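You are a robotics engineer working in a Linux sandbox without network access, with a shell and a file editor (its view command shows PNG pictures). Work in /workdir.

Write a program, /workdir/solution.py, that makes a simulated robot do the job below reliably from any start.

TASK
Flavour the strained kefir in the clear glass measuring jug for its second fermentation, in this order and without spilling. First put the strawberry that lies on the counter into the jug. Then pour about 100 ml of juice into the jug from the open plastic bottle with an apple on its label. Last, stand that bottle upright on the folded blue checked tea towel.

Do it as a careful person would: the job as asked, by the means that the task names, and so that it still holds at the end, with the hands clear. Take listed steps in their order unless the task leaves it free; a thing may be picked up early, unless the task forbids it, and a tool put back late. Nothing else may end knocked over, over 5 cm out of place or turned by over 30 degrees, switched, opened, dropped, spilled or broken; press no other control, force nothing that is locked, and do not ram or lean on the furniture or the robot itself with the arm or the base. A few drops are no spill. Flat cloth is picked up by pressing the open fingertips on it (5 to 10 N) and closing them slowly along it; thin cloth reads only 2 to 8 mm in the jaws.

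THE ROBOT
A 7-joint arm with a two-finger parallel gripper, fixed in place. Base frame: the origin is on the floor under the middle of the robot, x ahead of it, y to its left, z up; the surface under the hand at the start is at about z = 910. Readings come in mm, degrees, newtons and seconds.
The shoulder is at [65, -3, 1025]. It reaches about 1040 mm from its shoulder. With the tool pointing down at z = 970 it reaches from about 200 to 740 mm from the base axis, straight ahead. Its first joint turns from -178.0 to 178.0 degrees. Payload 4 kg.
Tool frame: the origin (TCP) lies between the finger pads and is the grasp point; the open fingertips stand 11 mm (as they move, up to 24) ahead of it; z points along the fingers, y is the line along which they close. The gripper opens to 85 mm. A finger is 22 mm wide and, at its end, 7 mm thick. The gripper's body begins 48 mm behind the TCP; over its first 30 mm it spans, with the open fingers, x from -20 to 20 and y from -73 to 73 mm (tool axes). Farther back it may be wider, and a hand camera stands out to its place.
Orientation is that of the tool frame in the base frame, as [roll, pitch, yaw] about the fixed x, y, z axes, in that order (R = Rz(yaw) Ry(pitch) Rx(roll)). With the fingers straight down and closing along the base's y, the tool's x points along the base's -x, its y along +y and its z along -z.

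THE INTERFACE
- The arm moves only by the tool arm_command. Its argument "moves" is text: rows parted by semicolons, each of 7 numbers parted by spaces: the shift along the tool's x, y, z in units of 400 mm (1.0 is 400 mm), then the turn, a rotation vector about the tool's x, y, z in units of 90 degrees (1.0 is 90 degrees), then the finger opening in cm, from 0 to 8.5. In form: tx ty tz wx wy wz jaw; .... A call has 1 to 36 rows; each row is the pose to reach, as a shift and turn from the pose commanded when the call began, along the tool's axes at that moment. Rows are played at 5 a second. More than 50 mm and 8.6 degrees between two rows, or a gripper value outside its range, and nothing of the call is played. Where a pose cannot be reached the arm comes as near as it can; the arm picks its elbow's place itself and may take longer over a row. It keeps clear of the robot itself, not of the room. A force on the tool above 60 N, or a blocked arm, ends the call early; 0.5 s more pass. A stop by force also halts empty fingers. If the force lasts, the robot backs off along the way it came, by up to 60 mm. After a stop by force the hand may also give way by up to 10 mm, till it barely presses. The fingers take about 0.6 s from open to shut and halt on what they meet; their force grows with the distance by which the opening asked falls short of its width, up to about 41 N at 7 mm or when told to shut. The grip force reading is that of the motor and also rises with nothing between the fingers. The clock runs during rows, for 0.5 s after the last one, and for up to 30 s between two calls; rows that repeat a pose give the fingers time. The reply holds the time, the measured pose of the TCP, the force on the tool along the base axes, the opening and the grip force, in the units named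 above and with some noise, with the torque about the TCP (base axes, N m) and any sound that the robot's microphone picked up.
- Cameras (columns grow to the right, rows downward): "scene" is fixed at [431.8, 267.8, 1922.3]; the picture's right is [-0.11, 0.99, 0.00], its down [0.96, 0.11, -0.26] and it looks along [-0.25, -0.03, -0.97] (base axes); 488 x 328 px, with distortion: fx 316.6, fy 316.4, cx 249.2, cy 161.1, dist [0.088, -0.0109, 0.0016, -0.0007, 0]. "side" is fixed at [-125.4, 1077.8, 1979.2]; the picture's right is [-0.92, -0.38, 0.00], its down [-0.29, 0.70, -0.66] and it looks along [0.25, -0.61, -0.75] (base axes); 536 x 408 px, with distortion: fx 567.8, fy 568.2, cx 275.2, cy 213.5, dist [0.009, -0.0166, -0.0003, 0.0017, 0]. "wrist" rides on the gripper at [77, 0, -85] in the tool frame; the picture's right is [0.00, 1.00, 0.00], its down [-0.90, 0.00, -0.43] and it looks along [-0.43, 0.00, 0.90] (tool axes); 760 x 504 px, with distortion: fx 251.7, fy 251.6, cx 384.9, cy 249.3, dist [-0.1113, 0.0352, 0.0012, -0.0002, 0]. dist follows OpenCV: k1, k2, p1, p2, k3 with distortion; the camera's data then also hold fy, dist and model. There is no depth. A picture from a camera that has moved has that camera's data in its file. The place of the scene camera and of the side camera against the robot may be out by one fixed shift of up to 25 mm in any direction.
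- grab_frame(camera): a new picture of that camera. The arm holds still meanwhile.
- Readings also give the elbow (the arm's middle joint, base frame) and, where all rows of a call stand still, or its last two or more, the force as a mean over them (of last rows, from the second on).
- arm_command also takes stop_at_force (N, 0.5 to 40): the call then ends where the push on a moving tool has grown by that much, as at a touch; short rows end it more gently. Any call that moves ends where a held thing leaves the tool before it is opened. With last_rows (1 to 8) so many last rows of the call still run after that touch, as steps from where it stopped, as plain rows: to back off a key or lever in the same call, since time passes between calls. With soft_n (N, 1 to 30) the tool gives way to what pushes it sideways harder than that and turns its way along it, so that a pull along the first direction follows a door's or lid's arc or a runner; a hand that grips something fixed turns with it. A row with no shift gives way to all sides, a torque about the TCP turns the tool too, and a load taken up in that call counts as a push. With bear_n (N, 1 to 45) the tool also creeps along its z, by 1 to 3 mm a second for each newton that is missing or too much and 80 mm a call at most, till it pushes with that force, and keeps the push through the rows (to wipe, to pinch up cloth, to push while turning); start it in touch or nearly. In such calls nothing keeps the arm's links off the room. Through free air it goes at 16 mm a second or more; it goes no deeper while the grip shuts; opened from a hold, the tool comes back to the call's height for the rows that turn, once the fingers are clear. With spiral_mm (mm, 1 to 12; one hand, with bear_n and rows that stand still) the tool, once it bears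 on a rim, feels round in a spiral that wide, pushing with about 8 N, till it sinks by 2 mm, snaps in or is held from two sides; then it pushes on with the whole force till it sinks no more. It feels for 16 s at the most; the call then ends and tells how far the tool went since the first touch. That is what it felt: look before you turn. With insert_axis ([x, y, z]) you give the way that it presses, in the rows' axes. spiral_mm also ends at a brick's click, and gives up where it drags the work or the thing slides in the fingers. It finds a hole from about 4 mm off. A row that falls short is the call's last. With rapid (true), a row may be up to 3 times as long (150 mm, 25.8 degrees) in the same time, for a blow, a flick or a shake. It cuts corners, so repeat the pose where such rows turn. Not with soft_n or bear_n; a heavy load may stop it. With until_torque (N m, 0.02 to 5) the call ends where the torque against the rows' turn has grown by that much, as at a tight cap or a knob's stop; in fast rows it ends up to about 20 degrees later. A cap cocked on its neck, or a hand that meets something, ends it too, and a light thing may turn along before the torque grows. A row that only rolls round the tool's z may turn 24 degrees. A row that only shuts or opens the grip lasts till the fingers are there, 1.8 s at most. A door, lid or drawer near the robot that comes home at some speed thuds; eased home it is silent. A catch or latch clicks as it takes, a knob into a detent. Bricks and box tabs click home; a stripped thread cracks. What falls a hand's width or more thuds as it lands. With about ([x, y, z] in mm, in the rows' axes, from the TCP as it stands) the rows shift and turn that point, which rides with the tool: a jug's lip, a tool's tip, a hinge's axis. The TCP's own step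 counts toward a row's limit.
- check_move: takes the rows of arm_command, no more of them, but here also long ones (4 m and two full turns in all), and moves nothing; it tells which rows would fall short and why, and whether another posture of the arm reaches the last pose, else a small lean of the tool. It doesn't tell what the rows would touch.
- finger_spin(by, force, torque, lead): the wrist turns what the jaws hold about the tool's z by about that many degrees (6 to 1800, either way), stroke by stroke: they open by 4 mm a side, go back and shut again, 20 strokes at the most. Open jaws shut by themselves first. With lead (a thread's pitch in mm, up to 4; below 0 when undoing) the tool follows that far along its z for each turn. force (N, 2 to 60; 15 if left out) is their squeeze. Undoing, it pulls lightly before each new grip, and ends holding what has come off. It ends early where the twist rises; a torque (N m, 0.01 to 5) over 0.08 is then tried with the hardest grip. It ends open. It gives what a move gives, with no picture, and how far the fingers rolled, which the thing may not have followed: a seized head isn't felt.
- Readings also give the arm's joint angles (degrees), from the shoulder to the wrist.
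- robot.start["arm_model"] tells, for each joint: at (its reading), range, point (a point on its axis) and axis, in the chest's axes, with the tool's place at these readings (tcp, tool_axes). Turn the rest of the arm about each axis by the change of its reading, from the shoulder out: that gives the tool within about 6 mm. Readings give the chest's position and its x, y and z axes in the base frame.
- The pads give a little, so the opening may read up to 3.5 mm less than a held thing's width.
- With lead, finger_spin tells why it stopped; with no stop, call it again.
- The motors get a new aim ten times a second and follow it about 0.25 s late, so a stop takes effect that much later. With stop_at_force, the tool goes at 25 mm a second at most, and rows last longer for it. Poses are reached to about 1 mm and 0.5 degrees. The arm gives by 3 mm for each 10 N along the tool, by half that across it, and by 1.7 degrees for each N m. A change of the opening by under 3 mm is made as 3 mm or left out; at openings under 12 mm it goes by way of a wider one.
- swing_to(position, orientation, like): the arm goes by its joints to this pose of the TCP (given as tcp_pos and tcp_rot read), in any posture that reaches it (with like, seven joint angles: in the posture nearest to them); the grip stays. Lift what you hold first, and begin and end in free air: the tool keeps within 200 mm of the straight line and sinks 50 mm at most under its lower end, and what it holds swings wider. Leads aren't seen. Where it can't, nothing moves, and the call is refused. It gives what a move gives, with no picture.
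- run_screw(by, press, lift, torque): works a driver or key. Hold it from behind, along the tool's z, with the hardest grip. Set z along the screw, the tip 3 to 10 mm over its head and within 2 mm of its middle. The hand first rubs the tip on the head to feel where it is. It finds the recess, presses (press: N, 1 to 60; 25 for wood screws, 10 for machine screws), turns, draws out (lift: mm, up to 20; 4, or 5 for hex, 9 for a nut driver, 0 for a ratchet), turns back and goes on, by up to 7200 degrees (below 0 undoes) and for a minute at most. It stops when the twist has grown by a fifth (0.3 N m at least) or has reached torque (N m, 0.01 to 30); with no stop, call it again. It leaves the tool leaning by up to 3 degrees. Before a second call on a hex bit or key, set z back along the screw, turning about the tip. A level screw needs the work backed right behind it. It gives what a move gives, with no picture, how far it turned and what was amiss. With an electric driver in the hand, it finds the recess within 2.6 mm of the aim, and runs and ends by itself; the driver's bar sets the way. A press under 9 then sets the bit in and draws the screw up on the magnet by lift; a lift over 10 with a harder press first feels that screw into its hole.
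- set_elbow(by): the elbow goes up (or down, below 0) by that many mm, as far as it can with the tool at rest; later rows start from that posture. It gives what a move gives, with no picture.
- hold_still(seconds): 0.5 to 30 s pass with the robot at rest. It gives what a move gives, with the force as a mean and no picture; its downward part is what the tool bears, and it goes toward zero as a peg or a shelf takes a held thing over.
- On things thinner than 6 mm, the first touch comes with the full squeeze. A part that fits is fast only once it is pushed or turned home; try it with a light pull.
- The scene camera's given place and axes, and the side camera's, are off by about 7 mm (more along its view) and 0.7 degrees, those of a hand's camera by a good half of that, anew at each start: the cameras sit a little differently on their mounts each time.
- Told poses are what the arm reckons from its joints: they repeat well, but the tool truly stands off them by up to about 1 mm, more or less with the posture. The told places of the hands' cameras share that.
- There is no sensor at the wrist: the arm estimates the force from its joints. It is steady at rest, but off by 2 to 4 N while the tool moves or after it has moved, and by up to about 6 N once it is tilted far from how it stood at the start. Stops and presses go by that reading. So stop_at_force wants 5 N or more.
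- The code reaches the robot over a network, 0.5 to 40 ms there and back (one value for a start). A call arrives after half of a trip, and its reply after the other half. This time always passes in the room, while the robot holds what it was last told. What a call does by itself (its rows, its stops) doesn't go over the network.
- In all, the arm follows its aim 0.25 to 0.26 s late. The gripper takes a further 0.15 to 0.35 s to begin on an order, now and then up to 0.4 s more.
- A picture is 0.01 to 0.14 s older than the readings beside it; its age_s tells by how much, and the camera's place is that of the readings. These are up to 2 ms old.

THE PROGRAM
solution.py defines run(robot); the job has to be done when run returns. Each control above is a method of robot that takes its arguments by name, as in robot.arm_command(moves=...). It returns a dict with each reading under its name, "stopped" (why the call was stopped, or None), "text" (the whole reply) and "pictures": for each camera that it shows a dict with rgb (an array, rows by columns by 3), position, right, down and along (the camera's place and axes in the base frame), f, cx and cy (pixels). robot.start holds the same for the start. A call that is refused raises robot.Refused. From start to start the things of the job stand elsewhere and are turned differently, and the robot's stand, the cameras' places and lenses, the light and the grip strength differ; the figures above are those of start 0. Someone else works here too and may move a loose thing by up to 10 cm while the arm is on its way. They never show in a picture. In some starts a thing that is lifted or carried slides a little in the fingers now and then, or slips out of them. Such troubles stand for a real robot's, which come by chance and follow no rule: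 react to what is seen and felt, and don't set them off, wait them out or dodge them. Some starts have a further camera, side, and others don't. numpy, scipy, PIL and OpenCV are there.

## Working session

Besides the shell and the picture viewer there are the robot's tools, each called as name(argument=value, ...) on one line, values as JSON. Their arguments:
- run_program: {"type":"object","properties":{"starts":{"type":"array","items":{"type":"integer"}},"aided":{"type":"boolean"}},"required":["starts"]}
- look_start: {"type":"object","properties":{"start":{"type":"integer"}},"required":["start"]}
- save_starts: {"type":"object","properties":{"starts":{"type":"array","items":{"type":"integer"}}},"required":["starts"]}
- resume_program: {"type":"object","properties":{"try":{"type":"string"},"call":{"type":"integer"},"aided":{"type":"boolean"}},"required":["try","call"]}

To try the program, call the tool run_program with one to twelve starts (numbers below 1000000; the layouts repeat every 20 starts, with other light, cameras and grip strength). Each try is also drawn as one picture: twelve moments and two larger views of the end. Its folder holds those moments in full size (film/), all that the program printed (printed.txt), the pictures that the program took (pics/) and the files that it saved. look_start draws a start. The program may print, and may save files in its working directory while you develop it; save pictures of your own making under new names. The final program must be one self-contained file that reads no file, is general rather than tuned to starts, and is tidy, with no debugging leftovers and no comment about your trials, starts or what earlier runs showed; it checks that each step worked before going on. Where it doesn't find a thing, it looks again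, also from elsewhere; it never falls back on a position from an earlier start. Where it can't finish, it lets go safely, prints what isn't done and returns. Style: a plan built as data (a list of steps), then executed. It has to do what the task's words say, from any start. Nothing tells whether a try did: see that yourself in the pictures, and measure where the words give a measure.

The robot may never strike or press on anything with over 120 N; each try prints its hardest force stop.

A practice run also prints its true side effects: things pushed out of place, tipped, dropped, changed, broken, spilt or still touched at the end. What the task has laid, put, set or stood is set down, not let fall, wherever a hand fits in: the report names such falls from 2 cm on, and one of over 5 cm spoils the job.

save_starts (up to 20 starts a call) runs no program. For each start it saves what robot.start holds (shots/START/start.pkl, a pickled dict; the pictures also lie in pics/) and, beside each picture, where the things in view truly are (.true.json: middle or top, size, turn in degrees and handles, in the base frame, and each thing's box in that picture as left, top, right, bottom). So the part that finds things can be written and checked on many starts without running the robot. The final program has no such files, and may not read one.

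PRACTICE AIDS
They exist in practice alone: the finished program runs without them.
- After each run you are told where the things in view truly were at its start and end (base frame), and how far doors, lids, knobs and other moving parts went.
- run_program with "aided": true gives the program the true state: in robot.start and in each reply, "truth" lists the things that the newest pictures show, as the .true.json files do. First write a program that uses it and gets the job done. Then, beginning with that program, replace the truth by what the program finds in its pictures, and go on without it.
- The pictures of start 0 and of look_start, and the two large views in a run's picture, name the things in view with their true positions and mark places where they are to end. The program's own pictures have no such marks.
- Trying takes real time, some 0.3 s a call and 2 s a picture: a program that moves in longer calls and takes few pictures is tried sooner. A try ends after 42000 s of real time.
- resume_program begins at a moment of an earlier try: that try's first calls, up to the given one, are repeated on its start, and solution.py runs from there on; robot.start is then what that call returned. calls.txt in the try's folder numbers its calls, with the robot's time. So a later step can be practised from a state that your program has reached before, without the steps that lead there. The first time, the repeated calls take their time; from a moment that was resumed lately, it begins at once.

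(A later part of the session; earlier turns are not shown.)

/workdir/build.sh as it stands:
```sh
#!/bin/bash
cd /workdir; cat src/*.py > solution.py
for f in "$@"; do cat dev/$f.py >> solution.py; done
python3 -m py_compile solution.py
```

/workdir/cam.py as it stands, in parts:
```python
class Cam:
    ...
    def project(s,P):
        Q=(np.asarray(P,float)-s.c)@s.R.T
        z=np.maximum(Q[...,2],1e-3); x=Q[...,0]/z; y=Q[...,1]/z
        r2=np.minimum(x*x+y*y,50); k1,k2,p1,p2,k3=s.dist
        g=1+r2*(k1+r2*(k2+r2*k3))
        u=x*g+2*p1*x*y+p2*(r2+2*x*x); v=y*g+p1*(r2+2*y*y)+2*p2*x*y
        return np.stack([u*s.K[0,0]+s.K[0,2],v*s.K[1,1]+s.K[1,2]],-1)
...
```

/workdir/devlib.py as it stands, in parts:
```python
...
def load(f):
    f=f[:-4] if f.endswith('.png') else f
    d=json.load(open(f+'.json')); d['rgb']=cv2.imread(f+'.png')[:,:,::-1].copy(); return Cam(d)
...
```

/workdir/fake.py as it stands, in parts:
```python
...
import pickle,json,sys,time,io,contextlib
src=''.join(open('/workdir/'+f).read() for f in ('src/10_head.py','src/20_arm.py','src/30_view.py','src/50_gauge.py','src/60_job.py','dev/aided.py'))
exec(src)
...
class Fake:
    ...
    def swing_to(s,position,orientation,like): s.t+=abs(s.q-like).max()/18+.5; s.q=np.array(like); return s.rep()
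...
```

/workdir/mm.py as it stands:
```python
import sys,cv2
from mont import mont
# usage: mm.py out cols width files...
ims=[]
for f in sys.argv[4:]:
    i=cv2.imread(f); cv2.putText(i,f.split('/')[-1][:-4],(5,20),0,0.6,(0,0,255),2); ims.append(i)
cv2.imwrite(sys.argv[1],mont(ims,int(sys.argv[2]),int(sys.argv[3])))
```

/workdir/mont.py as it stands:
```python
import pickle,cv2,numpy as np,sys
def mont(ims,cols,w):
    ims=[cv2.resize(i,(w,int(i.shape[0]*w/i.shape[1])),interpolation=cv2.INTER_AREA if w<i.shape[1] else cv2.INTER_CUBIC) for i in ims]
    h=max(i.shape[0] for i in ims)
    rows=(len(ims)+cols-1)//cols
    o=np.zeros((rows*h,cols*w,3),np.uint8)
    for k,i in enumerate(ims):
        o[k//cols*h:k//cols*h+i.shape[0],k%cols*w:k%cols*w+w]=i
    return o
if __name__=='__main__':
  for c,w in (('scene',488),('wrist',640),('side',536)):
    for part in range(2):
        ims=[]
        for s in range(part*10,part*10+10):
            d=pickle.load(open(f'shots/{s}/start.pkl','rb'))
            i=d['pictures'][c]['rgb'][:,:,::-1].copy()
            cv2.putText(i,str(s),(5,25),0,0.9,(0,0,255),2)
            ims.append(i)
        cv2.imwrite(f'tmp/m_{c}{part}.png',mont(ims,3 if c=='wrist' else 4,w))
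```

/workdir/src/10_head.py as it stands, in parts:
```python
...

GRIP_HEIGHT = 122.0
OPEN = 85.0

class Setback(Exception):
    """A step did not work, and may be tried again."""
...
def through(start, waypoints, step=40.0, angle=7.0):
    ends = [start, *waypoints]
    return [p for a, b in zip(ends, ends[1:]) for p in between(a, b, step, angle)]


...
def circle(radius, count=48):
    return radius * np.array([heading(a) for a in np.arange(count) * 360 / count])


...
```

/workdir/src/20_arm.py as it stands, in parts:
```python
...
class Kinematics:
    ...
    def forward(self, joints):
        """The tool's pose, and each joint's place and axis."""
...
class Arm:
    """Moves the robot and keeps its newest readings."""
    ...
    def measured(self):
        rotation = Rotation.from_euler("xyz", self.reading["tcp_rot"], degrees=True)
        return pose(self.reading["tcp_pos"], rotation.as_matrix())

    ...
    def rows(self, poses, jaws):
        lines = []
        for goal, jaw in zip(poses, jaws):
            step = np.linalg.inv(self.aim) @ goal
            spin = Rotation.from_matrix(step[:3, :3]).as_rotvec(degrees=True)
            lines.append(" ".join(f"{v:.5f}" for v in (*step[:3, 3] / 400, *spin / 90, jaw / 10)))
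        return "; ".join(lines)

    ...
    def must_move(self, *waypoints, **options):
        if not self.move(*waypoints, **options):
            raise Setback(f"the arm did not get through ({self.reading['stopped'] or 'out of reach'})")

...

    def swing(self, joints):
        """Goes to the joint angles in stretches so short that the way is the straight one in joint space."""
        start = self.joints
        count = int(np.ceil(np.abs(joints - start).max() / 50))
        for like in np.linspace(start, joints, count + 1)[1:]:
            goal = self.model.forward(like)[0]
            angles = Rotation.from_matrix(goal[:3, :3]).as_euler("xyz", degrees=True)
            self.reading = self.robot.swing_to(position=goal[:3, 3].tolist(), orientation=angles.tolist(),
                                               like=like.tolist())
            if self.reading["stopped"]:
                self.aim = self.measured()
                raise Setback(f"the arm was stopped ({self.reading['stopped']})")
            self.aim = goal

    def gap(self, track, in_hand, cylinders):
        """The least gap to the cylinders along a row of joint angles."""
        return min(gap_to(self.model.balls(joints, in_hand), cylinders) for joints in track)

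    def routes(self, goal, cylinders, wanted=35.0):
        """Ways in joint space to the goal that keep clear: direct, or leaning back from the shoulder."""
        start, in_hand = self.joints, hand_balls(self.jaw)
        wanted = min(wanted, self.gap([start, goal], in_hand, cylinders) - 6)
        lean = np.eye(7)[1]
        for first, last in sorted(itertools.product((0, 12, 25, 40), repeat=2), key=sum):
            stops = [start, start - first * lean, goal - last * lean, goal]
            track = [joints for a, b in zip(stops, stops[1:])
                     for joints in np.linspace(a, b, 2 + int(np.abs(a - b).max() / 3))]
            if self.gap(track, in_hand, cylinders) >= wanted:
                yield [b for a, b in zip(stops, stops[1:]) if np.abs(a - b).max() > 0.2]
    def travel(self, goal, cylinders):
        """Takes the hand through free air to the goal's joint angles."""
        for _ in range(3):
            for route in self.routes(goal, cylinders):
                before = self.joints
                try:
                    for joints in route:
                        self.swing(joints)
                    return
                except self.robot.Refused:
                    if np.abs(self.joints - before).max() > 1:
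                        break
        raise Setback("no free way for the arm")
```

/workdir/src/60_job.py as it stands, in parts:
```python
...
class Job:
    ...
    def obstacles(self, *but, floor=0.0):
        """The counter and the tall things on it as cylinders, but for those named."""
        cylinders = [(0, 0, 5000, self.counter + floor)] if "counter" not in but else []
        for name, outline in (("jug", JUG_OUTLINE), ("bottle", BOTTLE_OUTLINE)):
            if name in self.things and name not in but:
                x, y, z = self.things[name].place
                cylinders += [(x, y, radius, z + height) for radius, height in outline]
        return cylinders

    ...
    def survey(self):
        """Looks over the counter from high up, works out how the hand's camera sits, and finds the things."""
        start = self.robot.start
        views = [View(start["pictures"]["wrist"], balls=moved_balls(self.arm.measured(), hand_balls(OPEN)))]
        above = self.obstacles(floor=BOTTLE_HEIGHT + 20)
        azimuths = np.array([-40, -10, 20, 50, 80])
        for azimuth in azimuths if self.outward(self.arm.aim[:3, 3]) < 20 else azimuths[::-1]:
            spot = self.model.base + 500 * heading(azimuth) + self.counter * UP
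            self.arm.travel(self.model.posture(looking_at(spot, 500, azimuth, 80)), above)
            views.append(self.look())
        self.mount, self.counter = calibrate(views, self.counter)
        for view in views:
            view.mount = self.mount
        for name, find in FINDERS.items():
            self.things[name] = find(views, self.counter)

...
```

```bash
cd /workdir; cut -c1-260 runs/008_start0/printed.txt | grep -v '^ *$' | tail -32; cut -c1-260 runs/008_start8/printed.txt | grep -v '^ *$' | tail -32
```

```text
STEP survey
REFUSED swing_to ['travel', 'survey'] it found no way there; nothing moved
REFUSED swing_to ['travel', 'survey'] it found no way there; nothing moved
1 swing ['travel', 'survey'] t 1.4 [218.6, 245.7, 1283.5] F [-1.7, 0.5, -0.4] w 85.2 0.1 q [59, -7, 3, 70, 0, 105, 123]
2 swing ['travel', 'survey'] t 4.2 [198.4, 293.1, 1283.9] F [0.5, 0.6, 0.4] w 85.2 0.1 q [63, -7, -1, 71, -1, 99, 83]
REFUSED swing_to ['travel', 'survey'] it found no way there; nothing moved
REFUSED swing_to ['travel', 'survey'] it found no way there; nothing moved
3 swing ['travel', 'survey'] t 7.0 [157.9, 309.4, 1322.5] F [-1.1, 0.6, 0.0] w 85.2 0.1 q [69, -13, -1, 72, -1, 92, 42]
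4 swing ['travel', 'survey'] t 9.9 [115.3, 314.1, 1365.8] F [-1.5, 1.2, -0.1] w 85.2 0.1 q [82, -18, 1, 73, 1, 86, -1]
REFUSED swing_to ['travel', 'survey'] it found no way there; nothing moved
REFUSED swing_to ['travel', 'survey'] it found no way there; nothing moved
5 swing ['travel', 'survey'] t 10.8 [115.4, 314.2, 1365.6] F [-1.6, 1.3, 0.4] w 85.2 0.2 q [80, -18, 0, 73, 0, 86, 0]
REFUSED swing_to ['travel', 'survey'] it found no way there; nothing moved
Traceback (most recent call last):
  File "solution.py", line 841, in run
    try: _run(Spy(robot))
         ~~~~^^^^^^^^^^^^
  File "solution.py", line 806, in run
    def run(robot): steps(Job(robot))
                    ~~~~~^^^^^^^^^^^^
  File "solution.py", line 804, in steps
    print('STEP',f.__name__); f()
                              ~^^
  File "solution.py", line 562, in survey
    self.arm.travel(self.model.posture(looking_at(spot, 500, azimuth, 80)), above)
    ~~~~~~~~~~~~~~~^^^^^^^^^^^^^^^^^^^^^^^^^^^^^^^^^^^^^^^^^^^^^^^^^^^^^^^^^^^^^^^
  File "solution.py", line 329, in travel
    raise Setback("no free way for the arm")
<run_path>.Setback: no free way for the arm
7 swing ['travel', 'survey'] t 11.5 [420.1, 131.4, 1291.9] F [0.5, -1.5, -1.5] w 85.1 0.0 q [20, -6, 0, 73, 0, 86, 0]
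8 PIC 3 wrist ['survey', '<module>']
9 swing ['travel', 'survey'] t 13.5 [305.5, 294.0, 1291.6] F [-0.3, 0.7, -1.0] w 85.1 0.1 q [47, -6, -2, 73, 0, 86, 0]
10 PIC 4 wrist ['survey', '<module>']
REFUSED swing_to ['travel', 'survey'] it found no way there; nothing moved
REFUSED swing_to ['travel', 'survey'] it found no way there; nothing moved
11 swing ['travel', 'survey'] t 14.8 [261.5, 246.8, 1365.9] F [0.1, -0.8, -2.0] w 85.1 0.0 q [46, -18, -3, 73, -1, 86, 1]
REFUSED swing_to ['travel', 'survey'] it found no way there; nothing moved
REFUSED swing_to ['travel', 'survey'] it found no way there; nothing moved
REFUSED swing_to ['travel', 'survey'] it found no way there; nothing moved
12 swing ['travel', 'survey'] t 16.2 [207.5, 190.3, 1423.7] F [-1.0, 0.2, -2.1] w 85.1 0.0 q [46, -30, -3, 73, -1, 86, 1]
REFUSED swing_to ['travel', 'survey'] it found no way there; nothing moved
REFUSED swing_to ['travel', 'survey'] it found no way there; nothing moved
REFUSED swing_to ['travel', 'survey'] it found no way there; nothing moved
13 swing ['travel', 'survey'] t 17.5 [146.3, 126.2, 1464.5] F [-1.6, 1.0, -0.5] w 85.1 0.1 q [46, -43, -3, 73, -1, 86, 1]
REFUSED swing_to ['travel', 'survey'] it found no way there; nothing moved
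Traceback (most recent call last):
  File "solution.py", line 841, in run
    try: _run(Spy(robot))
         ~~~~^^^^^^^^^^^^
  File "solution.py", line 806, in run
    def run(robot): steps(Job(robot))
                    ~~~~~^^^^^^^^^^^^
  File "solution.py", line 804, in steps
    print('STEP',f.__name__); f()
                              ~^^
  File "solution.py", line 562, in survey
    self.arm.travel(self.model.posture(looking_at(spot, 500, azimuth, 80)), above)
    ~~~~~~~~~~~~~~~^^^^^^^^^^^^^^^^^^^^^^^^^^^^^^^^^^^^^^^^^^^^^^^^^^^^^^^^^^^^^^^
  File "solution.py", line 329, in travel
    raise Setback("no free way for the arm")
<run_path>.Setback: no free way for the arm
```

```bash
cd /workdir; cut -c1-260 runs/008_start8/printed.txt | grep -v '^ *$' | head -12; cut -c1-260 runs/008_start16/printed.txt | grep -v '^ *$' | head -20; python3 mm.py tmp/a.png 2 700 shots/0/pics/000_side.png shots/8/pics/000_side.png shots/16/pics/000_side.png shots/8/pics/000_scene.png
```

```text
STEP survey
1 swing ['travel', 'survey'] t 2.5 [229.3, -324.3, 1256.1] F [-3.0, -1.6, -2.1] w 85.1 0.1 q [-50, 4, 15, 65, -2, 103, -69]
2 swing ['travel', 'survey'] t 5.0 [293.6, -295.1, 1271.5] F [-2.8, 0.2, -3.3] w 85.1 0.0 q [-43, -1, 9, 69, -1, 95, -34]
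3 swing ['travel', 'survey'] t 7.4 [353.2, -245.8, 1292.0] F [-1.2, -0.7, -1.8] w 85.1 0.1 q [-35, -7, 4, 73, 1, 86, 0]
4 PIC 1 wrist ['survey', '<module>']
5 swing ['travel', 'survey'] t 9.4 [437.6, -66.5, 1291.5] F [-1.3, 0.3, -2.8] w 85.1 0.0 q [-11, -6, 0, 73, 0, 86, 0]
6 PIC 2 wrist ['survey', '<module>']
7 swing ['travel', 'survey'] t 11.5 [420.1, 131.4, 1291.9] F [0.5, -1.5, -1.5] w 85.1 0.0 q [20, -6, 0, 73, 0, 86, 0]
8 PIC 3 wrist ['survey', '<module>']
9 swing ['travel', 'survey'] t 13.5 [305.5, 294.0, 1291.6] F [-0.3, 0.7, -1.0] w 85.1 0.1 q [47, -6, -2, 73, 0, 86, 0]
10 PIC 4 wrist ['survey', '<module>']
REFUSED swing_to ['travel', 'survey'] it found no way there; nothing moved
STEP survey
REFUSED swing_to ['travel', 'survey'] it found no way there; nothing moved
REFUSED swing_to ['travel', 'survey'] it found no way there; nothing moved
REFUSED swing_to ['travel', 'survey'] it found no way there; nothing moved
REFUSED swing_to ['travel', 'survey'] it found no way there; nothing moved
REFUSED swing_to ['travel', 'survey'] it found no way there; nothing moved
1 swing ['travel', 'survey'] t 2.0 [148.6, 218.9, 1347.4] F [-0.3, -1.0, -0.8] w 85.1 0.1 q [70, -19, 3, 68, -1, 106, 112]
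2 swing ['travel', 'survey'] t 4.5 [148.3, 273.0, 1332.5] F [-1.8, -1.4, -0.3] w 85.1 0.1 q [70, -14, 0, 70, -2, 99, 76]
REFUSED swing_to ['travel', 'survey'] it found no way there; nothing moved
REFUSED swing_to ['travel', 'survey'] it found no way there; nothing moved
3 swing ['travel', 'survey'] t 7.2 [133.5, 295.1, 1347.4] F [-2.2, 1.3, -0.4] w 85.1 0.0 q [76, -16, 1, 71, -1, 93, 38]
4 swing ['travel', 'survey'] t 9.8 [115.1, 314.7, 1365.4] F [-2.6, -0.2, -0.3] w 85.1 0.1 q [81, -18, 1, 73, 1, 86, 0]
REFUSED swing_to ['travel', 'survey'] it found no way there; nothing moved
REFUSED swing_to ['travel', 'survey'] it found no way there; nothing moved
5 swing ['travel', 'survey'] t 10.6 [115.3, 314.9, 1365.4] F [-2.3, 0.2, -0.6] w 85.1 0.0 q [80, -18, 0, 73, 0, 86, 0]
REFUSED swing_to ['travel', 'survey'] it found no way there; nothing moved
Traceback (most recent call last):
  File "solution.py", line 841, in run
    try: _run(Spy(robot))
         ~~~~^^^^^^^^^^^^
```

View /workdir/tmp/a.png

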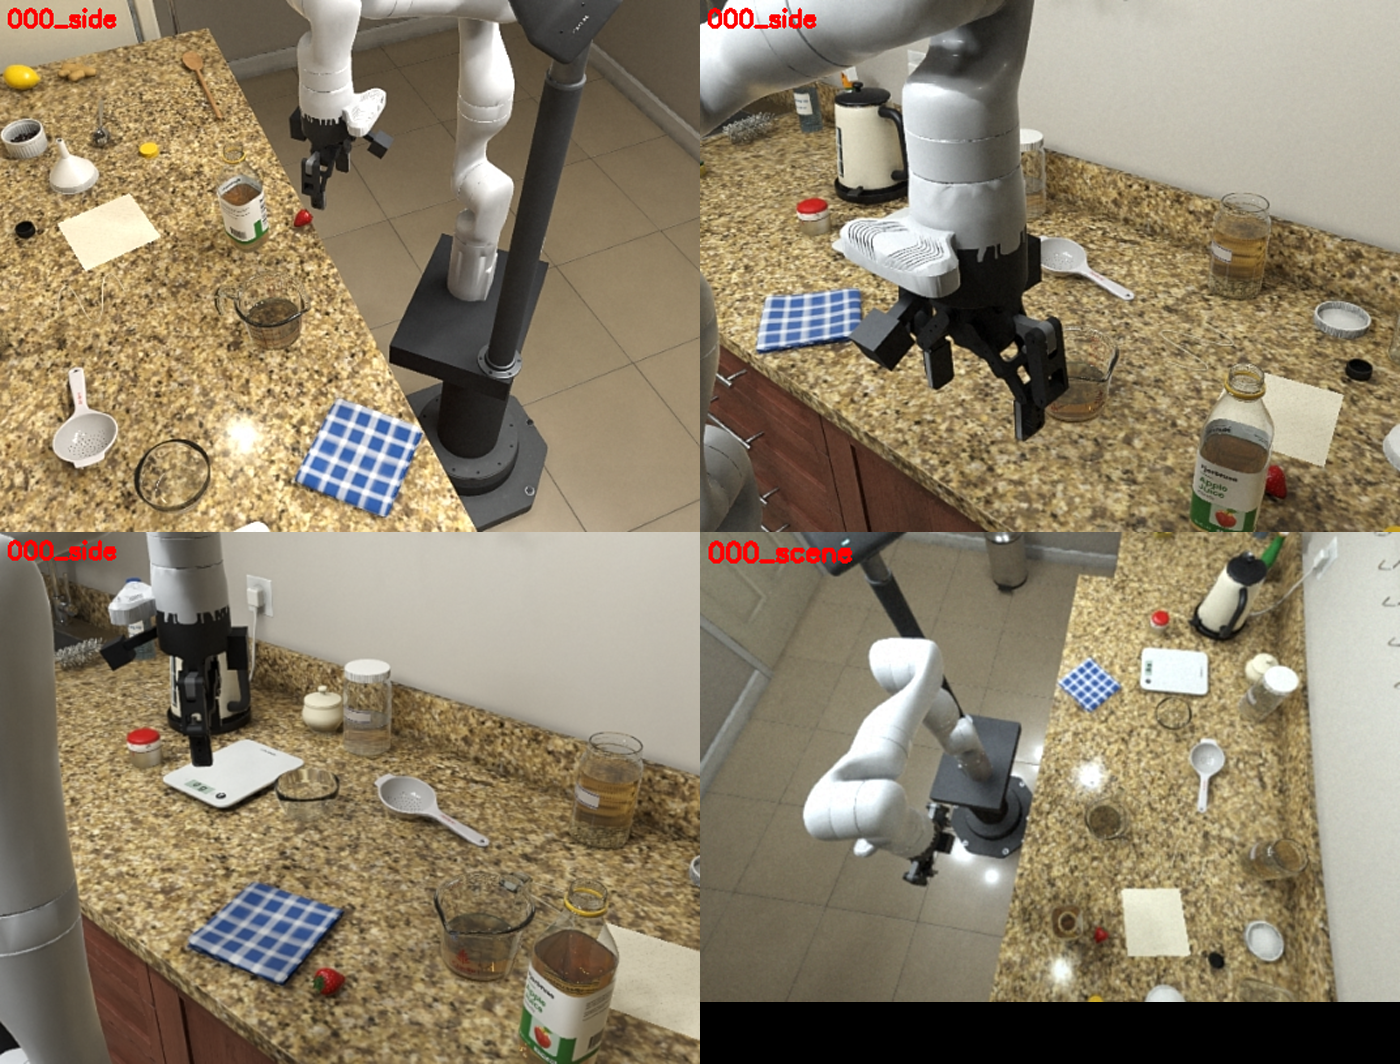

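```bash
cd /workdir; python3 - <<'E'
from devlib import *
from mont import mont
ims=[]
for k in range(20):
    for c in ('scene','side'):
        cam=load(f'shots/{k}/pics/000_{c}.png')
        p=cam.project(np.array([[-50,174,1600.],[-59,174,740.]])) if hasattr(cam,'project') else None
        h,w=cam.rgb.shape[:2]
        if p is not None and -30<p[0][0]<w+30 and -30<p[0][1]<h+30:
            im=cam.rgb[:,:,::-1].copy()
            for z in range(800,1900,100):
                q=cam.project(np.array([[-59,174,z]],float))[0]; cv2.circle(im,(int(q[0]),int(q[1])),2,(0,0,255) if z!=1500 else (0,255,0),-1)
            cv2.putText(im,f'{k}{c}',(5,20),0,.6,(0,0,255),2); ims.append(im); print(k,c,cam.pos if hasattr(cam,'pos') else '')
cv2.imwrite('tmp/a.png',mont(ims[:12],4,450))
E
sed -n 1,60p cam.py
```

```text
4 scene 
4 side 
5 side 
6 scene 
13 scene 
19 scene 
19 side 
class Cam:
    def __init__(s,d):
        s.rgb=d['rgb']; s.c=np.array(d['position'],float)
        s.R=np.array([unit(d['right']),unit(d['down']),unit(d['along'])])
        s.K=np.array([[d['f'],0,d['cx']],[0,d.get('fy',d['f']),d['cy']],[0,0,1.]])
        s.dist=np.array(d.get('dist',np.zeros(5)),float)
    def project(s,P):
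        Q=(np.asarray(P,float)-s.c)@s.R.T
        z=np.maximum(Q[...,2],1e-3); x=Q[...,0]/z; y=Q[...,1]/z
        r2=np.minimum(x*x+y*y,50); k1,k2,p1,p2,k3=s.dist
        g=1+r2*(k1+r2*(k2+r2*k3))
        u=x*g+2*p1*x*y+p2*(r2+2*x*x); v=y*g+p1*(r2+2*y*y)+2*p2*x*y
        return np.stack([u*s.K[0,0]+s.K[0,2],v*s.K[1,1]+s.K[1,2]],-1)
    def rays(s,uv):
        n=cv2.undistortPointsIter(np.asarray(uv,float).reshape(-1,1,2),s.K,s.dist,None,None,(3,40,1e-7)).reshape(-1,2)
        d=np.c_[n,np.ones(len(n))]@s.R
        return d/np.linalg.norm(d,axis=1,keepdims=True)
    def on_plane(s,uv,z):
        d=s.rays(uv); return s.c+d*((z-s.c[2])/d[:,2])[:,None]
    def sample(s,P,img=None):
        uv=s.project(P).astype(np.float32)
        return cv2.remap(s.rgb if img is None else img,uv[...,0],uv[...,1],cv2.INTER_LINEAR)
```

View /workdir/tmp/a.png

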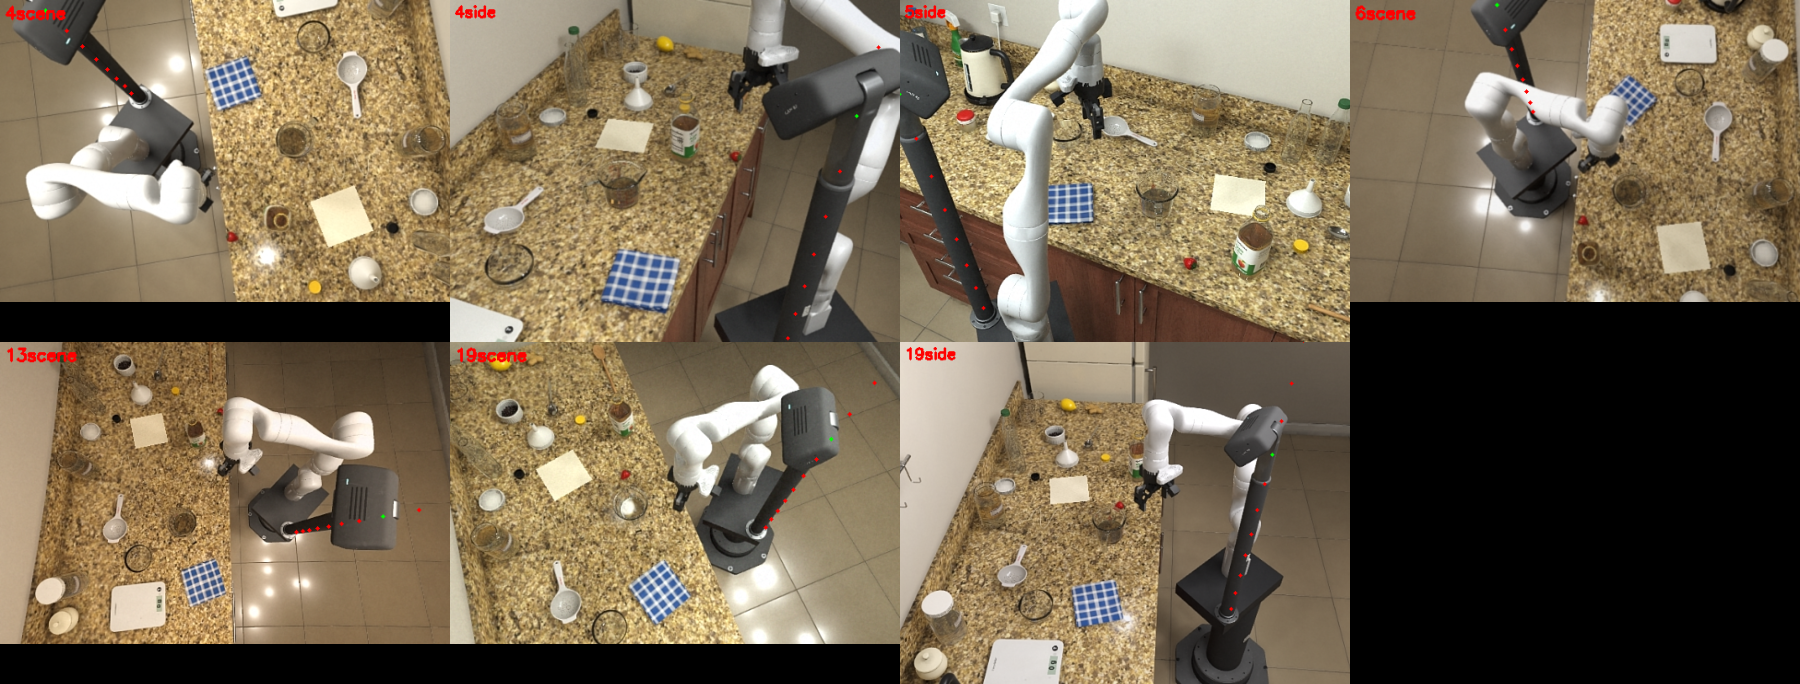

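```bash
cd /workdir; cat > dev/mast.py <<'E'
def run(robot):
    arm=Arm(robot); m=arm.model
    def sw(q):
        try:
            arm.swing(np.array(q,float)); return 'ok '+str(np.round(arm.joints).tolist())
        except robot.Refused as e: return 'REFUSED at '+str(np.round(arm.joints).tolist())
    for q in ([30,-6,0,73,0,86,0],[30,10,0,73,0,86,0],[30,10,0,100,0,60,0],[30,25,0,60,0,86,0],[30,-15,0,105,0,70,0],[30,0,0,130,0,-40,0]):
        print('POSTURE',q,sw(q))
        poses=[m.forward(np.array([a]+q[1:],float))[0] for a in range(35,121,5)]
        print(robot.check_move(moves=arm.rows(poses,[85]*len(poses)))['text'])
        for a in range(40,121,10):
            r=sw([a]+q[1:]); pts=m.forward(np.array([a]+q[1:],float))[1]
            print(a,r,np.round(pts[3]),np.round(pts[5]))
            if 'REF' in r: break
        for b in range(a-10,29,-10): sw([b]+q[1:])
E
./build.sh mast
```

```text
(no output)
```

run_program(starts=[8], aided=true)

```text
start 8: the program ran to its end; ended at 126 s after 98 calls; force stops 0; side effects: none; picture: runs/009_start8/film.png
truly, at the start (base frame, mm): strawberry middle [542.0, -451.0, 925.0], turned 67.0 degrees; glass measuring jug middle [519.0, -142.0, 958.0], turned 72.0 degrees; apple juice bottle middle [448.0, -430.0, 1026.0], turned -77.0 degrees; folded tea towel middle [404.0, 314.0, 918.0], turned -128.0 degrees
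truly, at the end (base frame, mm): strawberry middle [542.0, -451.0, 925.0], turned 67.0 degrees; glass measuring jug middle [519.0, -142.0, 958.0], turned 72.0 degrees; apple juice bottle middle [448.0, -430.0, 1026.0], turned -77.0 degrees; folded tea towel middle [404.0, 314.0, 918.0], turned -128.0 degrees; small glass bowl middle [680.0, 220.0, 939.0], turned -90.0 degrees; kitchen scale middle [680.0, 410.0, 919.0], turned -87.0 degrees; dial middle [610.0, 590.0, 958.0], turned to 0.0 degrees (shut 0.0, open 355.0); white jar lid middle [940.0, 310.0, 1073.0], turned -82.0 degrees
truly, parts that move: dial turns from 0 (shut) to 355 (open) degrees: 0 at the start, 0 to 0 on the way, 0 at the end; top left unit drawer slides from 0 (shut) to 475 (open) mm: 0 at the start, 0 to 0 on the way, 0 at the end; kettle switch turns from 0 (shut) to 14 (open) degrees: 0 at the start, 0 to 0 on the way, 0 at the end
.]
70 ok [69.0, 25.0, -2.0, 60.0, 1.0, 86.0, -0.0] [ 126.  165. 1406.] [ 227.  462. 1433.]
80 ok [79.0, 25.0, -2.0, 60.0, 1.0, 86.0, -1.0] [  96.  174. 1406.] [ 144.  484. 1433.]
90 ok [89.0, 25.0, -2.0, 60.0, 1.0, 86.0, -1.0] [  65.  178. 1406.] [  59.  491. 1433.]
100 REFUSED at [89.0, 25.0, -2.0, 60.0, 1.0, 86.0, -1.0] [  34.  176. 1406.] [ -26.  483. 1433.]
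POSTURE [30, -15, 0, 105, 0, 70, 0] ok [28.0, -15.0, -2.0, 105.0, -0.0, 70.0, 1.0]
would fall short: row 15, 16, 17, 18 (row 15: the arm would meet the robot's body; short by 18.0 mm and 3.0 degrees; no clear posture reaches the last pose from here; it does with the tool turned by [-7.0, 12.0, 5.0] degrees about the base axes)
40 ok [38.0, -15.0, -1.0, 105.0, -0.0, 70.0, 0.0] [ -20.  -74. 1431.] [ 217.  133. 1431.]
50 ok [51.0, -15.0, 0.0, 105.0, 0.0, 70.0, -0.0] [  -6.  -87. 1431.] [ 191.  158. 1431.]
60 ok [58.0, -15.0, -2.0, 105.0, -0.0, 70.0, 0.0] [  10.  -97. 1431.] [ 162.  178. 1431.]
70 ok [71.0, -15.0, 0.0, 105.0, 1.0, 70.0, -1.0] [  28. -104. 1431.] [ 129.  193. 1431.]
80 ok [78.0, -15.0, -1.0, 105.0, -0.0, 70.0, 0.0] [  46. -108. 1431.] [  94.  202. 1431.]
90 ok [86.0, -15.0, -2.0, 105.0, -1.0, 70.0, 1.0] [  65. -109. 1431.] [  59.  205. 1431.]
100 ok [103.0, -15.0, 2.0, 105.0, 1.0, 70.0, -2.0] [  84. -106. 1431.] [  23.  202. 1431.]
110 REFUSED at [103.0, -15.0, 2.0, 105.0, 1.0, 70.0, -2.0] [ 102. -101. 1431.] [ -11.  192. 1431.]
POSTURE [30, 0, 0, 130, 0, -40, 0] ok [32.0, -0.0, 2.0, 130.0, -0.0, -40.0, 0.0]
would fall short: row 15, 16, 17, 18 (row 15: the arm would meet the robot's body; short by 4.0 mm and 0.0 degrees; no clear posture reaches the last pose from here; it does with the tool turned by [0.0, 0.0, 15.0] degrees about the base axes)
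40 ok [36.0, 0.0, -4.0, 130.0, -0.0, -40.0, 0.0] [  63.   -4. 1445.] [ 244.  155. 1243.]
50 ok [41.0, 0.0, -9.0, 130.0, 0.0, -40.0, -0.0] [  64.   -4. 1445.] [ 214.  185. 1243.]
60 ok [46.0, 0.0, -14.0, 130.0, -0.0, -40.0, 0.0] [  65.   -3. 1445.] [ 179.  209. 1243.]
70 ok [50.0, 1.0, -20.0, 130.0, -0.0, -40.0, 0.0] [  65.   -2. 1445.] [ 141.  226. 1243.]
80 ok [55.0, 1.0, -25.0, 130.0, 0.0, -41.0, 0.0] [ 6.500e+01 -1.000e+00  1.445e+03] [ 101.  237. 1243.]
90 ok [60.0, 1.0, -31.0, 129.0, -0.0, -40.0, 1.0] [  65.   -0. 1445.] [  59.  241. 1243.]
100 ok [64.0, 1.0, -36.0, 129.0, -1.0, -40.0, 1.0] [6.500e+01 1.000e+00 1.445e+03] [  17.  237. 1243.]
110 REFUSED at [64.0, 1.0, -36.0, 129.0, -1.0, -40.0, 1.0] [  65.    2. 1445.] [ -24.  226. 1243.]
```

```bash
cd /workdir; head -28 runs/009_start8/printed.txt | cut -c1-250
```

```text
POSTURE [30, -6, 0, 73, 0, 86, 0] ok [29.0, -6.0, -1.0, 73.0, -0.0, 86.0, 0.0]
would fall short: row 11, 12, 13, 14, 15, 16, 17, 18 (row 11: the arm would meet the robot's body; short by 22.0 mm and 3.0 degrees; no clear posture reaches the last pose from here; it does with the tool turned by [-4.0, -13.0, -5.0] degrees about t
40 ok [38.0, -6.0, -2.0, 73.0, 0.0, 86.0, -0.0] [  30.  -33. 1443.] [ 247.  158. 1566.]
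50 ok [48.0, -6.0, -2.0, 73.0, -0.0, 86.0, 0.0] [  36.  -37. 1443.] [ 217.  189. 1566.]
60 ok [59.0, -6.0, -1.0, 73.0, 0.0, 86.0, -0.0] [  43.  -41. 1443.] [ 182.  213. 1566.]
70 ok [69.0, -6.0, -1.0, 73.0, 0.0, 86.0, -0.0] [  50.  -43. 1443.] [ 143.  231. 1566.]
80 REFUSED at [69.0, -6.0, -1.0, 73.0, 0.0, 86.0, -0.0] [  58.  -44. 1443.] [ 101.  242. 1566.]
POSTURE [30, 10, 0, 73, 0, 86, 0] ok [32.0, 10.0, 3.0, 73.0, -1.0, 86.0, 0.0]
every row is in reach
40 ok [39.0, 10.0, -2.0, 73.0, 0.0, 86.0, -0.0] [ 119.   43. 1439.] [ 354.  248. 1477.]
50 ok [48.0, 10.0, -2.0, 73.0, 0.0, 86.0, -0.0] [ 111.   52. 1439.] [ 307.  295. 1477.]
60 ok [58.0, 10.0, -2.0, 73.0, 0.0, 86.0, -0.0] [ 101.   60. 1439.] [ 251.  334. 1477.]
70 ok [69.0, 10.0, -1.0, 73.0, 0.0, 86.0, 0.0] [  90.   67. 1439.] [ 191.  362. 1477.]
80 ok [78.0, 10.0, -2.0, 73.0, 1.0, 86.0, -1.0] [  78.   71. 1439.] [ 126.  379. 1477.]
90 REFUSED at [78.0, 10.0, -2.0, 73.0, 1.0, 86.0, -1.0] [  65.   73. 1439.] [  59.  385. 1477.]
POSTURE [30, 10, 0, 100, 0, 60, 0] ok [29.0, 10.0, -1.0, 100.0, 0.0, 60.0, -0.0]
every row is in reach
40 ok [40.0, 10.0, 0.0, 100.0, 0.0, 60.0, -0.0] [ 119.   43. 1439.] [ 341.  237. 1331.]
50 ok [46.0, 10.0, -5.0, 100.0, 1.0, 60.0, -2.0] [ 111.   52. 1439.] [ 296.  283. 1331.]
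60 ok [59.0, 10.0, -2.0, 100.0, 1.0, 60.0, -1.0] [ 101.   60. 1439.] [ 243.  319. 1331.]
70 ok [69.0, 10.0, -2.0, 100.0, 1.0, 60.0, -1.0] [  90.   67. 1439.] [ 185.  346. 1331.]
80 ok [78.0, 10.0, -2.0, 100.0, 1.0, 60.0, -1.0] [  78.   71. 1439.] [ 123.  363. 1331.]
90 ok [90.0, 10.0, 0.0, 100.0, 0.0, 60.0, -0.0] [  65.   73. 1439.] [  59.  368. 1331.]
100 REFUSED at [90.0, 10.0, 0.0, 100.0, 0.0, 60.0, -0.0] [  53.   73. 1439.] [  -5.  362. 1331.]
POSTURE [30, 25, 0, 60, 0, 86, 0] ok [30.0, 25.0, 1.0, 60.0, -0.0, 86.0, 0.0]
every row is in reach
40 ok [38.0, 25.0, -3.0, 60.0, 1.0, 86.0, -1.0] [ 200.  110. 1406.] [ 435.  316. 1433.]
50 ok [49.0, 25.0, -2.0, 60.0, 0.0, 86.0, -0.0] [ 178.  133. 1406.] [ 375.  377. 1433.]
```

```bash
cd /workdir; python3 - <<'E'
s=open('src/20_arm.py').read()
a=s.index('    def swing(self, joints):'); b=s.index('    def gap(self, track')
s=s[:a]+'''    def swing(self, joints):
        """Goes to the joint angles in stretches so short that the way is the straight one in joint space.

        Returns False where the robot finds no way.
        """
        stops = np.linspace(self.joints, joints, 1 + int(np.ceil(np.abs(joints - self.joints).max() / 50)))
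        for before, like in zip(stops, stops[1:]):
            goal = self.model.forward(like)[0]
            angles = Rotation.from_matrix(goal[:3, :3]).as_euler("xyz", degrees=True)
            try:
                self.reading = self.robot.swing_to(position=goal[:3, 3].tolist(), orientation=angles.tolist(),
                                                   like=like.tolist())
            except self.robot.Refused:
                poses = through(self.aim, [self.model.forward(q)[0] for q in np.linspace(before, like, 13)[1:]])
                if before[5] * like[5] < 100 or not self.reaches(poses):
                    return False
                self.must_move(*poses)
            if self.reading["stopped"]:
                self.aim = self.measured()
                raise Setback(f"the arm was stopped ({self.reading['stopped']})")
            self.aim = goal
        return True

    def reaches(self, poses):
        rows = self.rows(poses[:36], [self.jaw] * 36)
        return len(poses) <= 36 and "fall short" not in self.robot.check_move(moves=rows)["text"]

'''+s[b:]
a=s.index('        for _ in range(3):\n            for route')
s=s[:a]+'''        for _ in range(3):
            before = self.joints
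            for route in self.routes(goal, cylinders):
                if all(self.swing(joints) for joints in route):
                    return
                if np.abs(self.joints - before).max() > 1:
                    break
        raise Setback("no free way for the arm")

'''
open('src/20_arm.py','w').write(s)
s=open('src/60_job.py').read()
s=s.replace('''cylinders = [(0, 0, 5000, self.counter + floor)] if "counter" not in but else []''','''cylinders = [MAST] if "counter" in but else [MAST, (0, 0, 5000, self.counter + floor)]''')
s=s.replace("np.array([-40, -10, 20, 50, 80])","np.array([-40, -6, 28, 62])")
open('src/60_job.py','w').write(s)
s=open('src/10_head.py').read()
s=s.replace('''
GRIP_HEIGHT =''','''MAST = (-59.0, 174.0, 35.0, 1600.0)

GRIP_HEIGHT =''')
open('src/10_head.py','w').write(s)
E
python3 fake.py | cut -c1-200; ./build.sh aided spy
```

```text
0 t=138 cpu=1.8 m=16 look 4(26) straw 9(107) jug 2(101) jug 0(101) look 4(27) look 17(21) bottl 8(18) bottl 1(5) pour 8(10) bottl 1(5) towel 3(4)
1 t=129 cpu=1.9 m=11 look 14(30) straw 1(122) jug 1(102) jug 0(102) look 1(30) look 10(27) bottl 24(14) bottl 7(4) pour 8(10) bottl 7(3) towel 4(4)
2 t=130 cpu=2.0 m=14 look 9(24) straw 3(200) jug 2(93) jug 0(93) look 2(30) look 1(26) bottl 9(8) bottl 1(11) pour 7(17) bottl 2(6) towel 7(3)
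3 t=123 cpu=2.0 m=14 look 2(29) straw 23(66) jug 1(102) jug 0(102) look 1(29) look 1(27) bottl 4(18) bottl 3(6) pour 8(8) bottl 1(4) towel 4(3)
4 t=131 cpu=2.0 m=10 look 2(30) straw 1(163) jug 3(87) jug 2(87) look 2(30) look 7(27) bottl 16(16) bottl 1(12) pour 8(13) bottl 2(6) towel 4(4)
5 t=124 cpu=1.8 m=16 look 2(29) straw 3(163) jug 1(102) jug 0(102) look 3(30) look 4(27) bottl 15(17) bottl 1(12) pour 8(9) bottl 1(7) towel 4(4)
6 t=137 cpu=1.7 m=12 look 2(27) straw 17(66) jug 1(104) jug 0(104) look 2(30) look 12(26) bottl 10(17) bottl 2(5) pour 9(6) bottl 1(5) towel 4(3)
7 t=141 cpu=2.0 m=17 look 2(28) straw 1(168) jug 1(93) jug 0(93) look 2(30) look 12(27) bottl 6(18) bottl 2(8) pour 7(18) bottl 2(4) towel 3(3)
8 t=134 cpu=1.7 m=14 look 47(17) straw 57(6) jug 1(100) jug 0(100) look 2(30) look 12(25) bottl 7(18) bottl 1(8) pour 8(11) bottl 1(6) towel 4(3)
9 t=125 cpu=1.7 m=16 look 31(22) straw 78(6) jug 3(87) jug 2(87) look 2(30) look 1(27) bottl 4(12) bottl 1(10) pour 7(18) bottl 1(6) towel 4(2)
10 t=128 cpu=2.3 m=14 look 2(30) straw 26(110) jug 25(18) jug 23(18) look 1(29) look 4(27) bottl 4(18) bottl 1(10) pour 6(16) bottl 1(7) towel 4(4)
11 t=135 cpu=1.9 m=14 look 31(21) straw 49(14) jug 1(98) jug 0(98) look 1(30) look 12(25) bottl 13(17) bottl 1(11) pour 8(14) bottl 1(10) towel 4(8)
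12 t=132 cpu=2.1 m=10 look 3(28) straw 1(183) jug 9(84) jug 8(84) look 1(30) look 4(27) bottl 6(18) bottl 1(9) pour 6(18) bottl 1(8) towel 4(4)
13 t=134 cpu=2.2 m=14 look 1(29) straw 2(169) jug 8(84) jug 6(84) look 2(29) look 10(26) bottl 4(18) bottl 3(5) pour 6(14) bottl 1(7) towel 4(4)
14 t=135 cpu=2.0 m=18 look 2(30) straw 5(141) jug 1(90) jug 0(90) look 5(30) look 1(27) bottl 6(9) bottl 1(10) pour 7(13) bottl 2(5) towel 3(5)
15 t=141 cpu=2.4 m=5 look 11(23) straw 3(127) jug 23(19) jug 23(19) look 1(30) look 12(26) bottl 41(6) bottl 16(11) pour 6(15) bottl 2(8) towel 4(3)
16 t=130 cpu=1.9 m=8 look 4(21) straw 1(154) jug 1(94) jug 0(94) look 1(28) look 12(26) bottl 39(5) bottl 1(11) pour 9(11) bottl 1(7) towel 4(4)
17 t=113 cpu=2.0 m=17 look 2(30) straw 2(185) jug 1(99) jug 0(99) look 2(30) look 1(27) bottl 5(18) bottl 1(7) pour 8(11) bottl 1(5) FAIL no way to reach the towel
18 t=124 cpu=2.4 m=13 look 10(30) straw 38(31) jug 18(34) jug 16(34) look 1(30) look 2(27) bottl 6(16) bottl 1(13) pour 6(18) bottl 2(4) towel 4(3)
19 t=136 cpu=1.7 m=18 look 10(30) straw 33(50) jug 1(99) jug 0(99) look 4(30) look 12(27) bottl 14(16) bottl 1(10) pour 8(11) bottl 1(7) towel 4(4)
```

run_program(starts=[0,8,16], aided=true)

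```text
start 0: the program ran to its end; ended at 183 s after 141 calls; force stops 0; side effects: none; picture: runs/010_start0/film.png
truly, at the start (base frame, mm): strawberry middle [398.0, 111.0, 925.0], turned -117.0 degrees; glass measuring jug middle [342.0, 380.0, 958.0], turned 7.0 degrees; apple juice bottle middle [478.0, 192.0, 1026.0], turned 70.0 degrees; folded tea towel middle [89.0, 550.0, 918.0], turned -1.0 degrees
truly, at the end (base frame, mm): strawberry middle [335.0, 353.0, 958.0], turned -74.0 degrees; glass measuring jug middle [342.0, 380.0, 958.0], turned 7.0 degrees; apple juice bottle middle [90.0, 549.0, 1043.0], turned 127.0 degrees; folded tea towel middle [89.0, 550.0, 918.0], turned -1.0 degrees; kitchen scale tare button middle [174.0, 741.0, 929.0], slid to -0.0 (shut 0.0, open 2.0); small glass bowl middle [325.0, 707.0, 939.0], turned -45.0 degrees; kitchen scale middle [191.0, 841.0, 919.0], turned -42.0 degrees
truly, parts that move: right middle cupboard door turns from 0 (shut) to 108 (open) degrees: 0 at the start, 0 to 0 on the way, 0 at the end; kitchen scale tare button slides from 0 (shut) to 2 (open) mm: -0 at the start, -0 to -0 on the way, -0 at the end; dial turns from 0 (shut) to 355 (open) degrees: 0 at the start, 0 to 0 on the way, 0 at the end

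start 8: the program ran to its end; ended at 176 s after 138 calls; force stops 0; side effects: none; picture: runs/010_start8/film.png
truly, at the start (base frame, mm): strawberry middle [542.0, -451.0, 925.0], turned 67.0 degrees; glass measuring jug middle [519.0, -142.0, 958.0], turned 72.0 degrees; apple juice bottle middle [448.0, -430.0, 1026.0], turned -77.0 degrees; folded tea towel middle [404.0, 314.0, 918.0], turned -128.0 degrees
truly, at the end (base frame, mm): strawberry middle [515.0, -134.0, 961.0], turned 75.0 degrees; glass measuring jug middle [519.0, -142.0, 958.0], turned 72.0 degrees; apple juice bottle middle [403.0, 315.0, 1043.0], turned 11.0 degrees; folded tea towel middle [404.0, 313.0, 918.0], turned -128.0 degrees; small glass bowl middle [680.0, 220.0, 939.0], turned -90.0 degrees; kitchen scale middle [680.0, 410.0, 919.0], turned -87.0 degrees
truly, parts that move: kitchen scale tare button slides from 0 (shut) to 2 (open) mm: -0 at the start, -0 to -0 on the way, -0 at the end; dial turns from 0 (shut) to 355 (open) degrees: 0 at the start, 0 to 0 on the way, 0 at the end; top left unit drawer slides from 0 (shut) to 475 (open) mm: 0 at the start, 0 to 0 on the way, 0 at the end; kettle switch turns from 0 (shut) to 14 (open) degrees: 0 at the start, 0 to 0 on the way, 0 at the end

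start 16: the program ran to its end; ended at 175 s after 136 calls; force stops 0; side effects: none; picture: runs/010_start16/film.png
truly, at the start (base frame, mm): strawberry middle [316.0, 248.0, 925.0], turned -147.0 degrees; glass measuring jug middle [519.0, 298.0, 958.0], turned 44.0 degrees; apple juice bottle middle [561.0, 125.0, 1026.0], turned -62.0 degrees; folded tea towel middle [232.0, 359.0, 918.0], turned -32.0 degrees
truly, at the end (base frame, mm): strawberry middle [524.0, 304.0, 957.0], turned -99.0 degrees; glass measuring jug middle [519.0, 298.0, 958.0], turned 44.0 degrees; apple juice bottle middle [228.0, 363.0, 1043.0], turned 30.0 degrees; folded tea towel middle [231.0, 359.0, 918.0], turned -32.0 degrees; small glass bowl middle [290.0, 672.0, 939.0], turned -45.0 degrees
truly, parts that move: left middle cupboard door turns from 0 (shut) to 108 (open) degrees: 0 at the start, 0 to 0 on the way, 0 at the end; kitchen scale tare button slides from 0 (shut) to 2 (open) mm: -0 at the start, -0 to -0 on the way, -0 at the end
```

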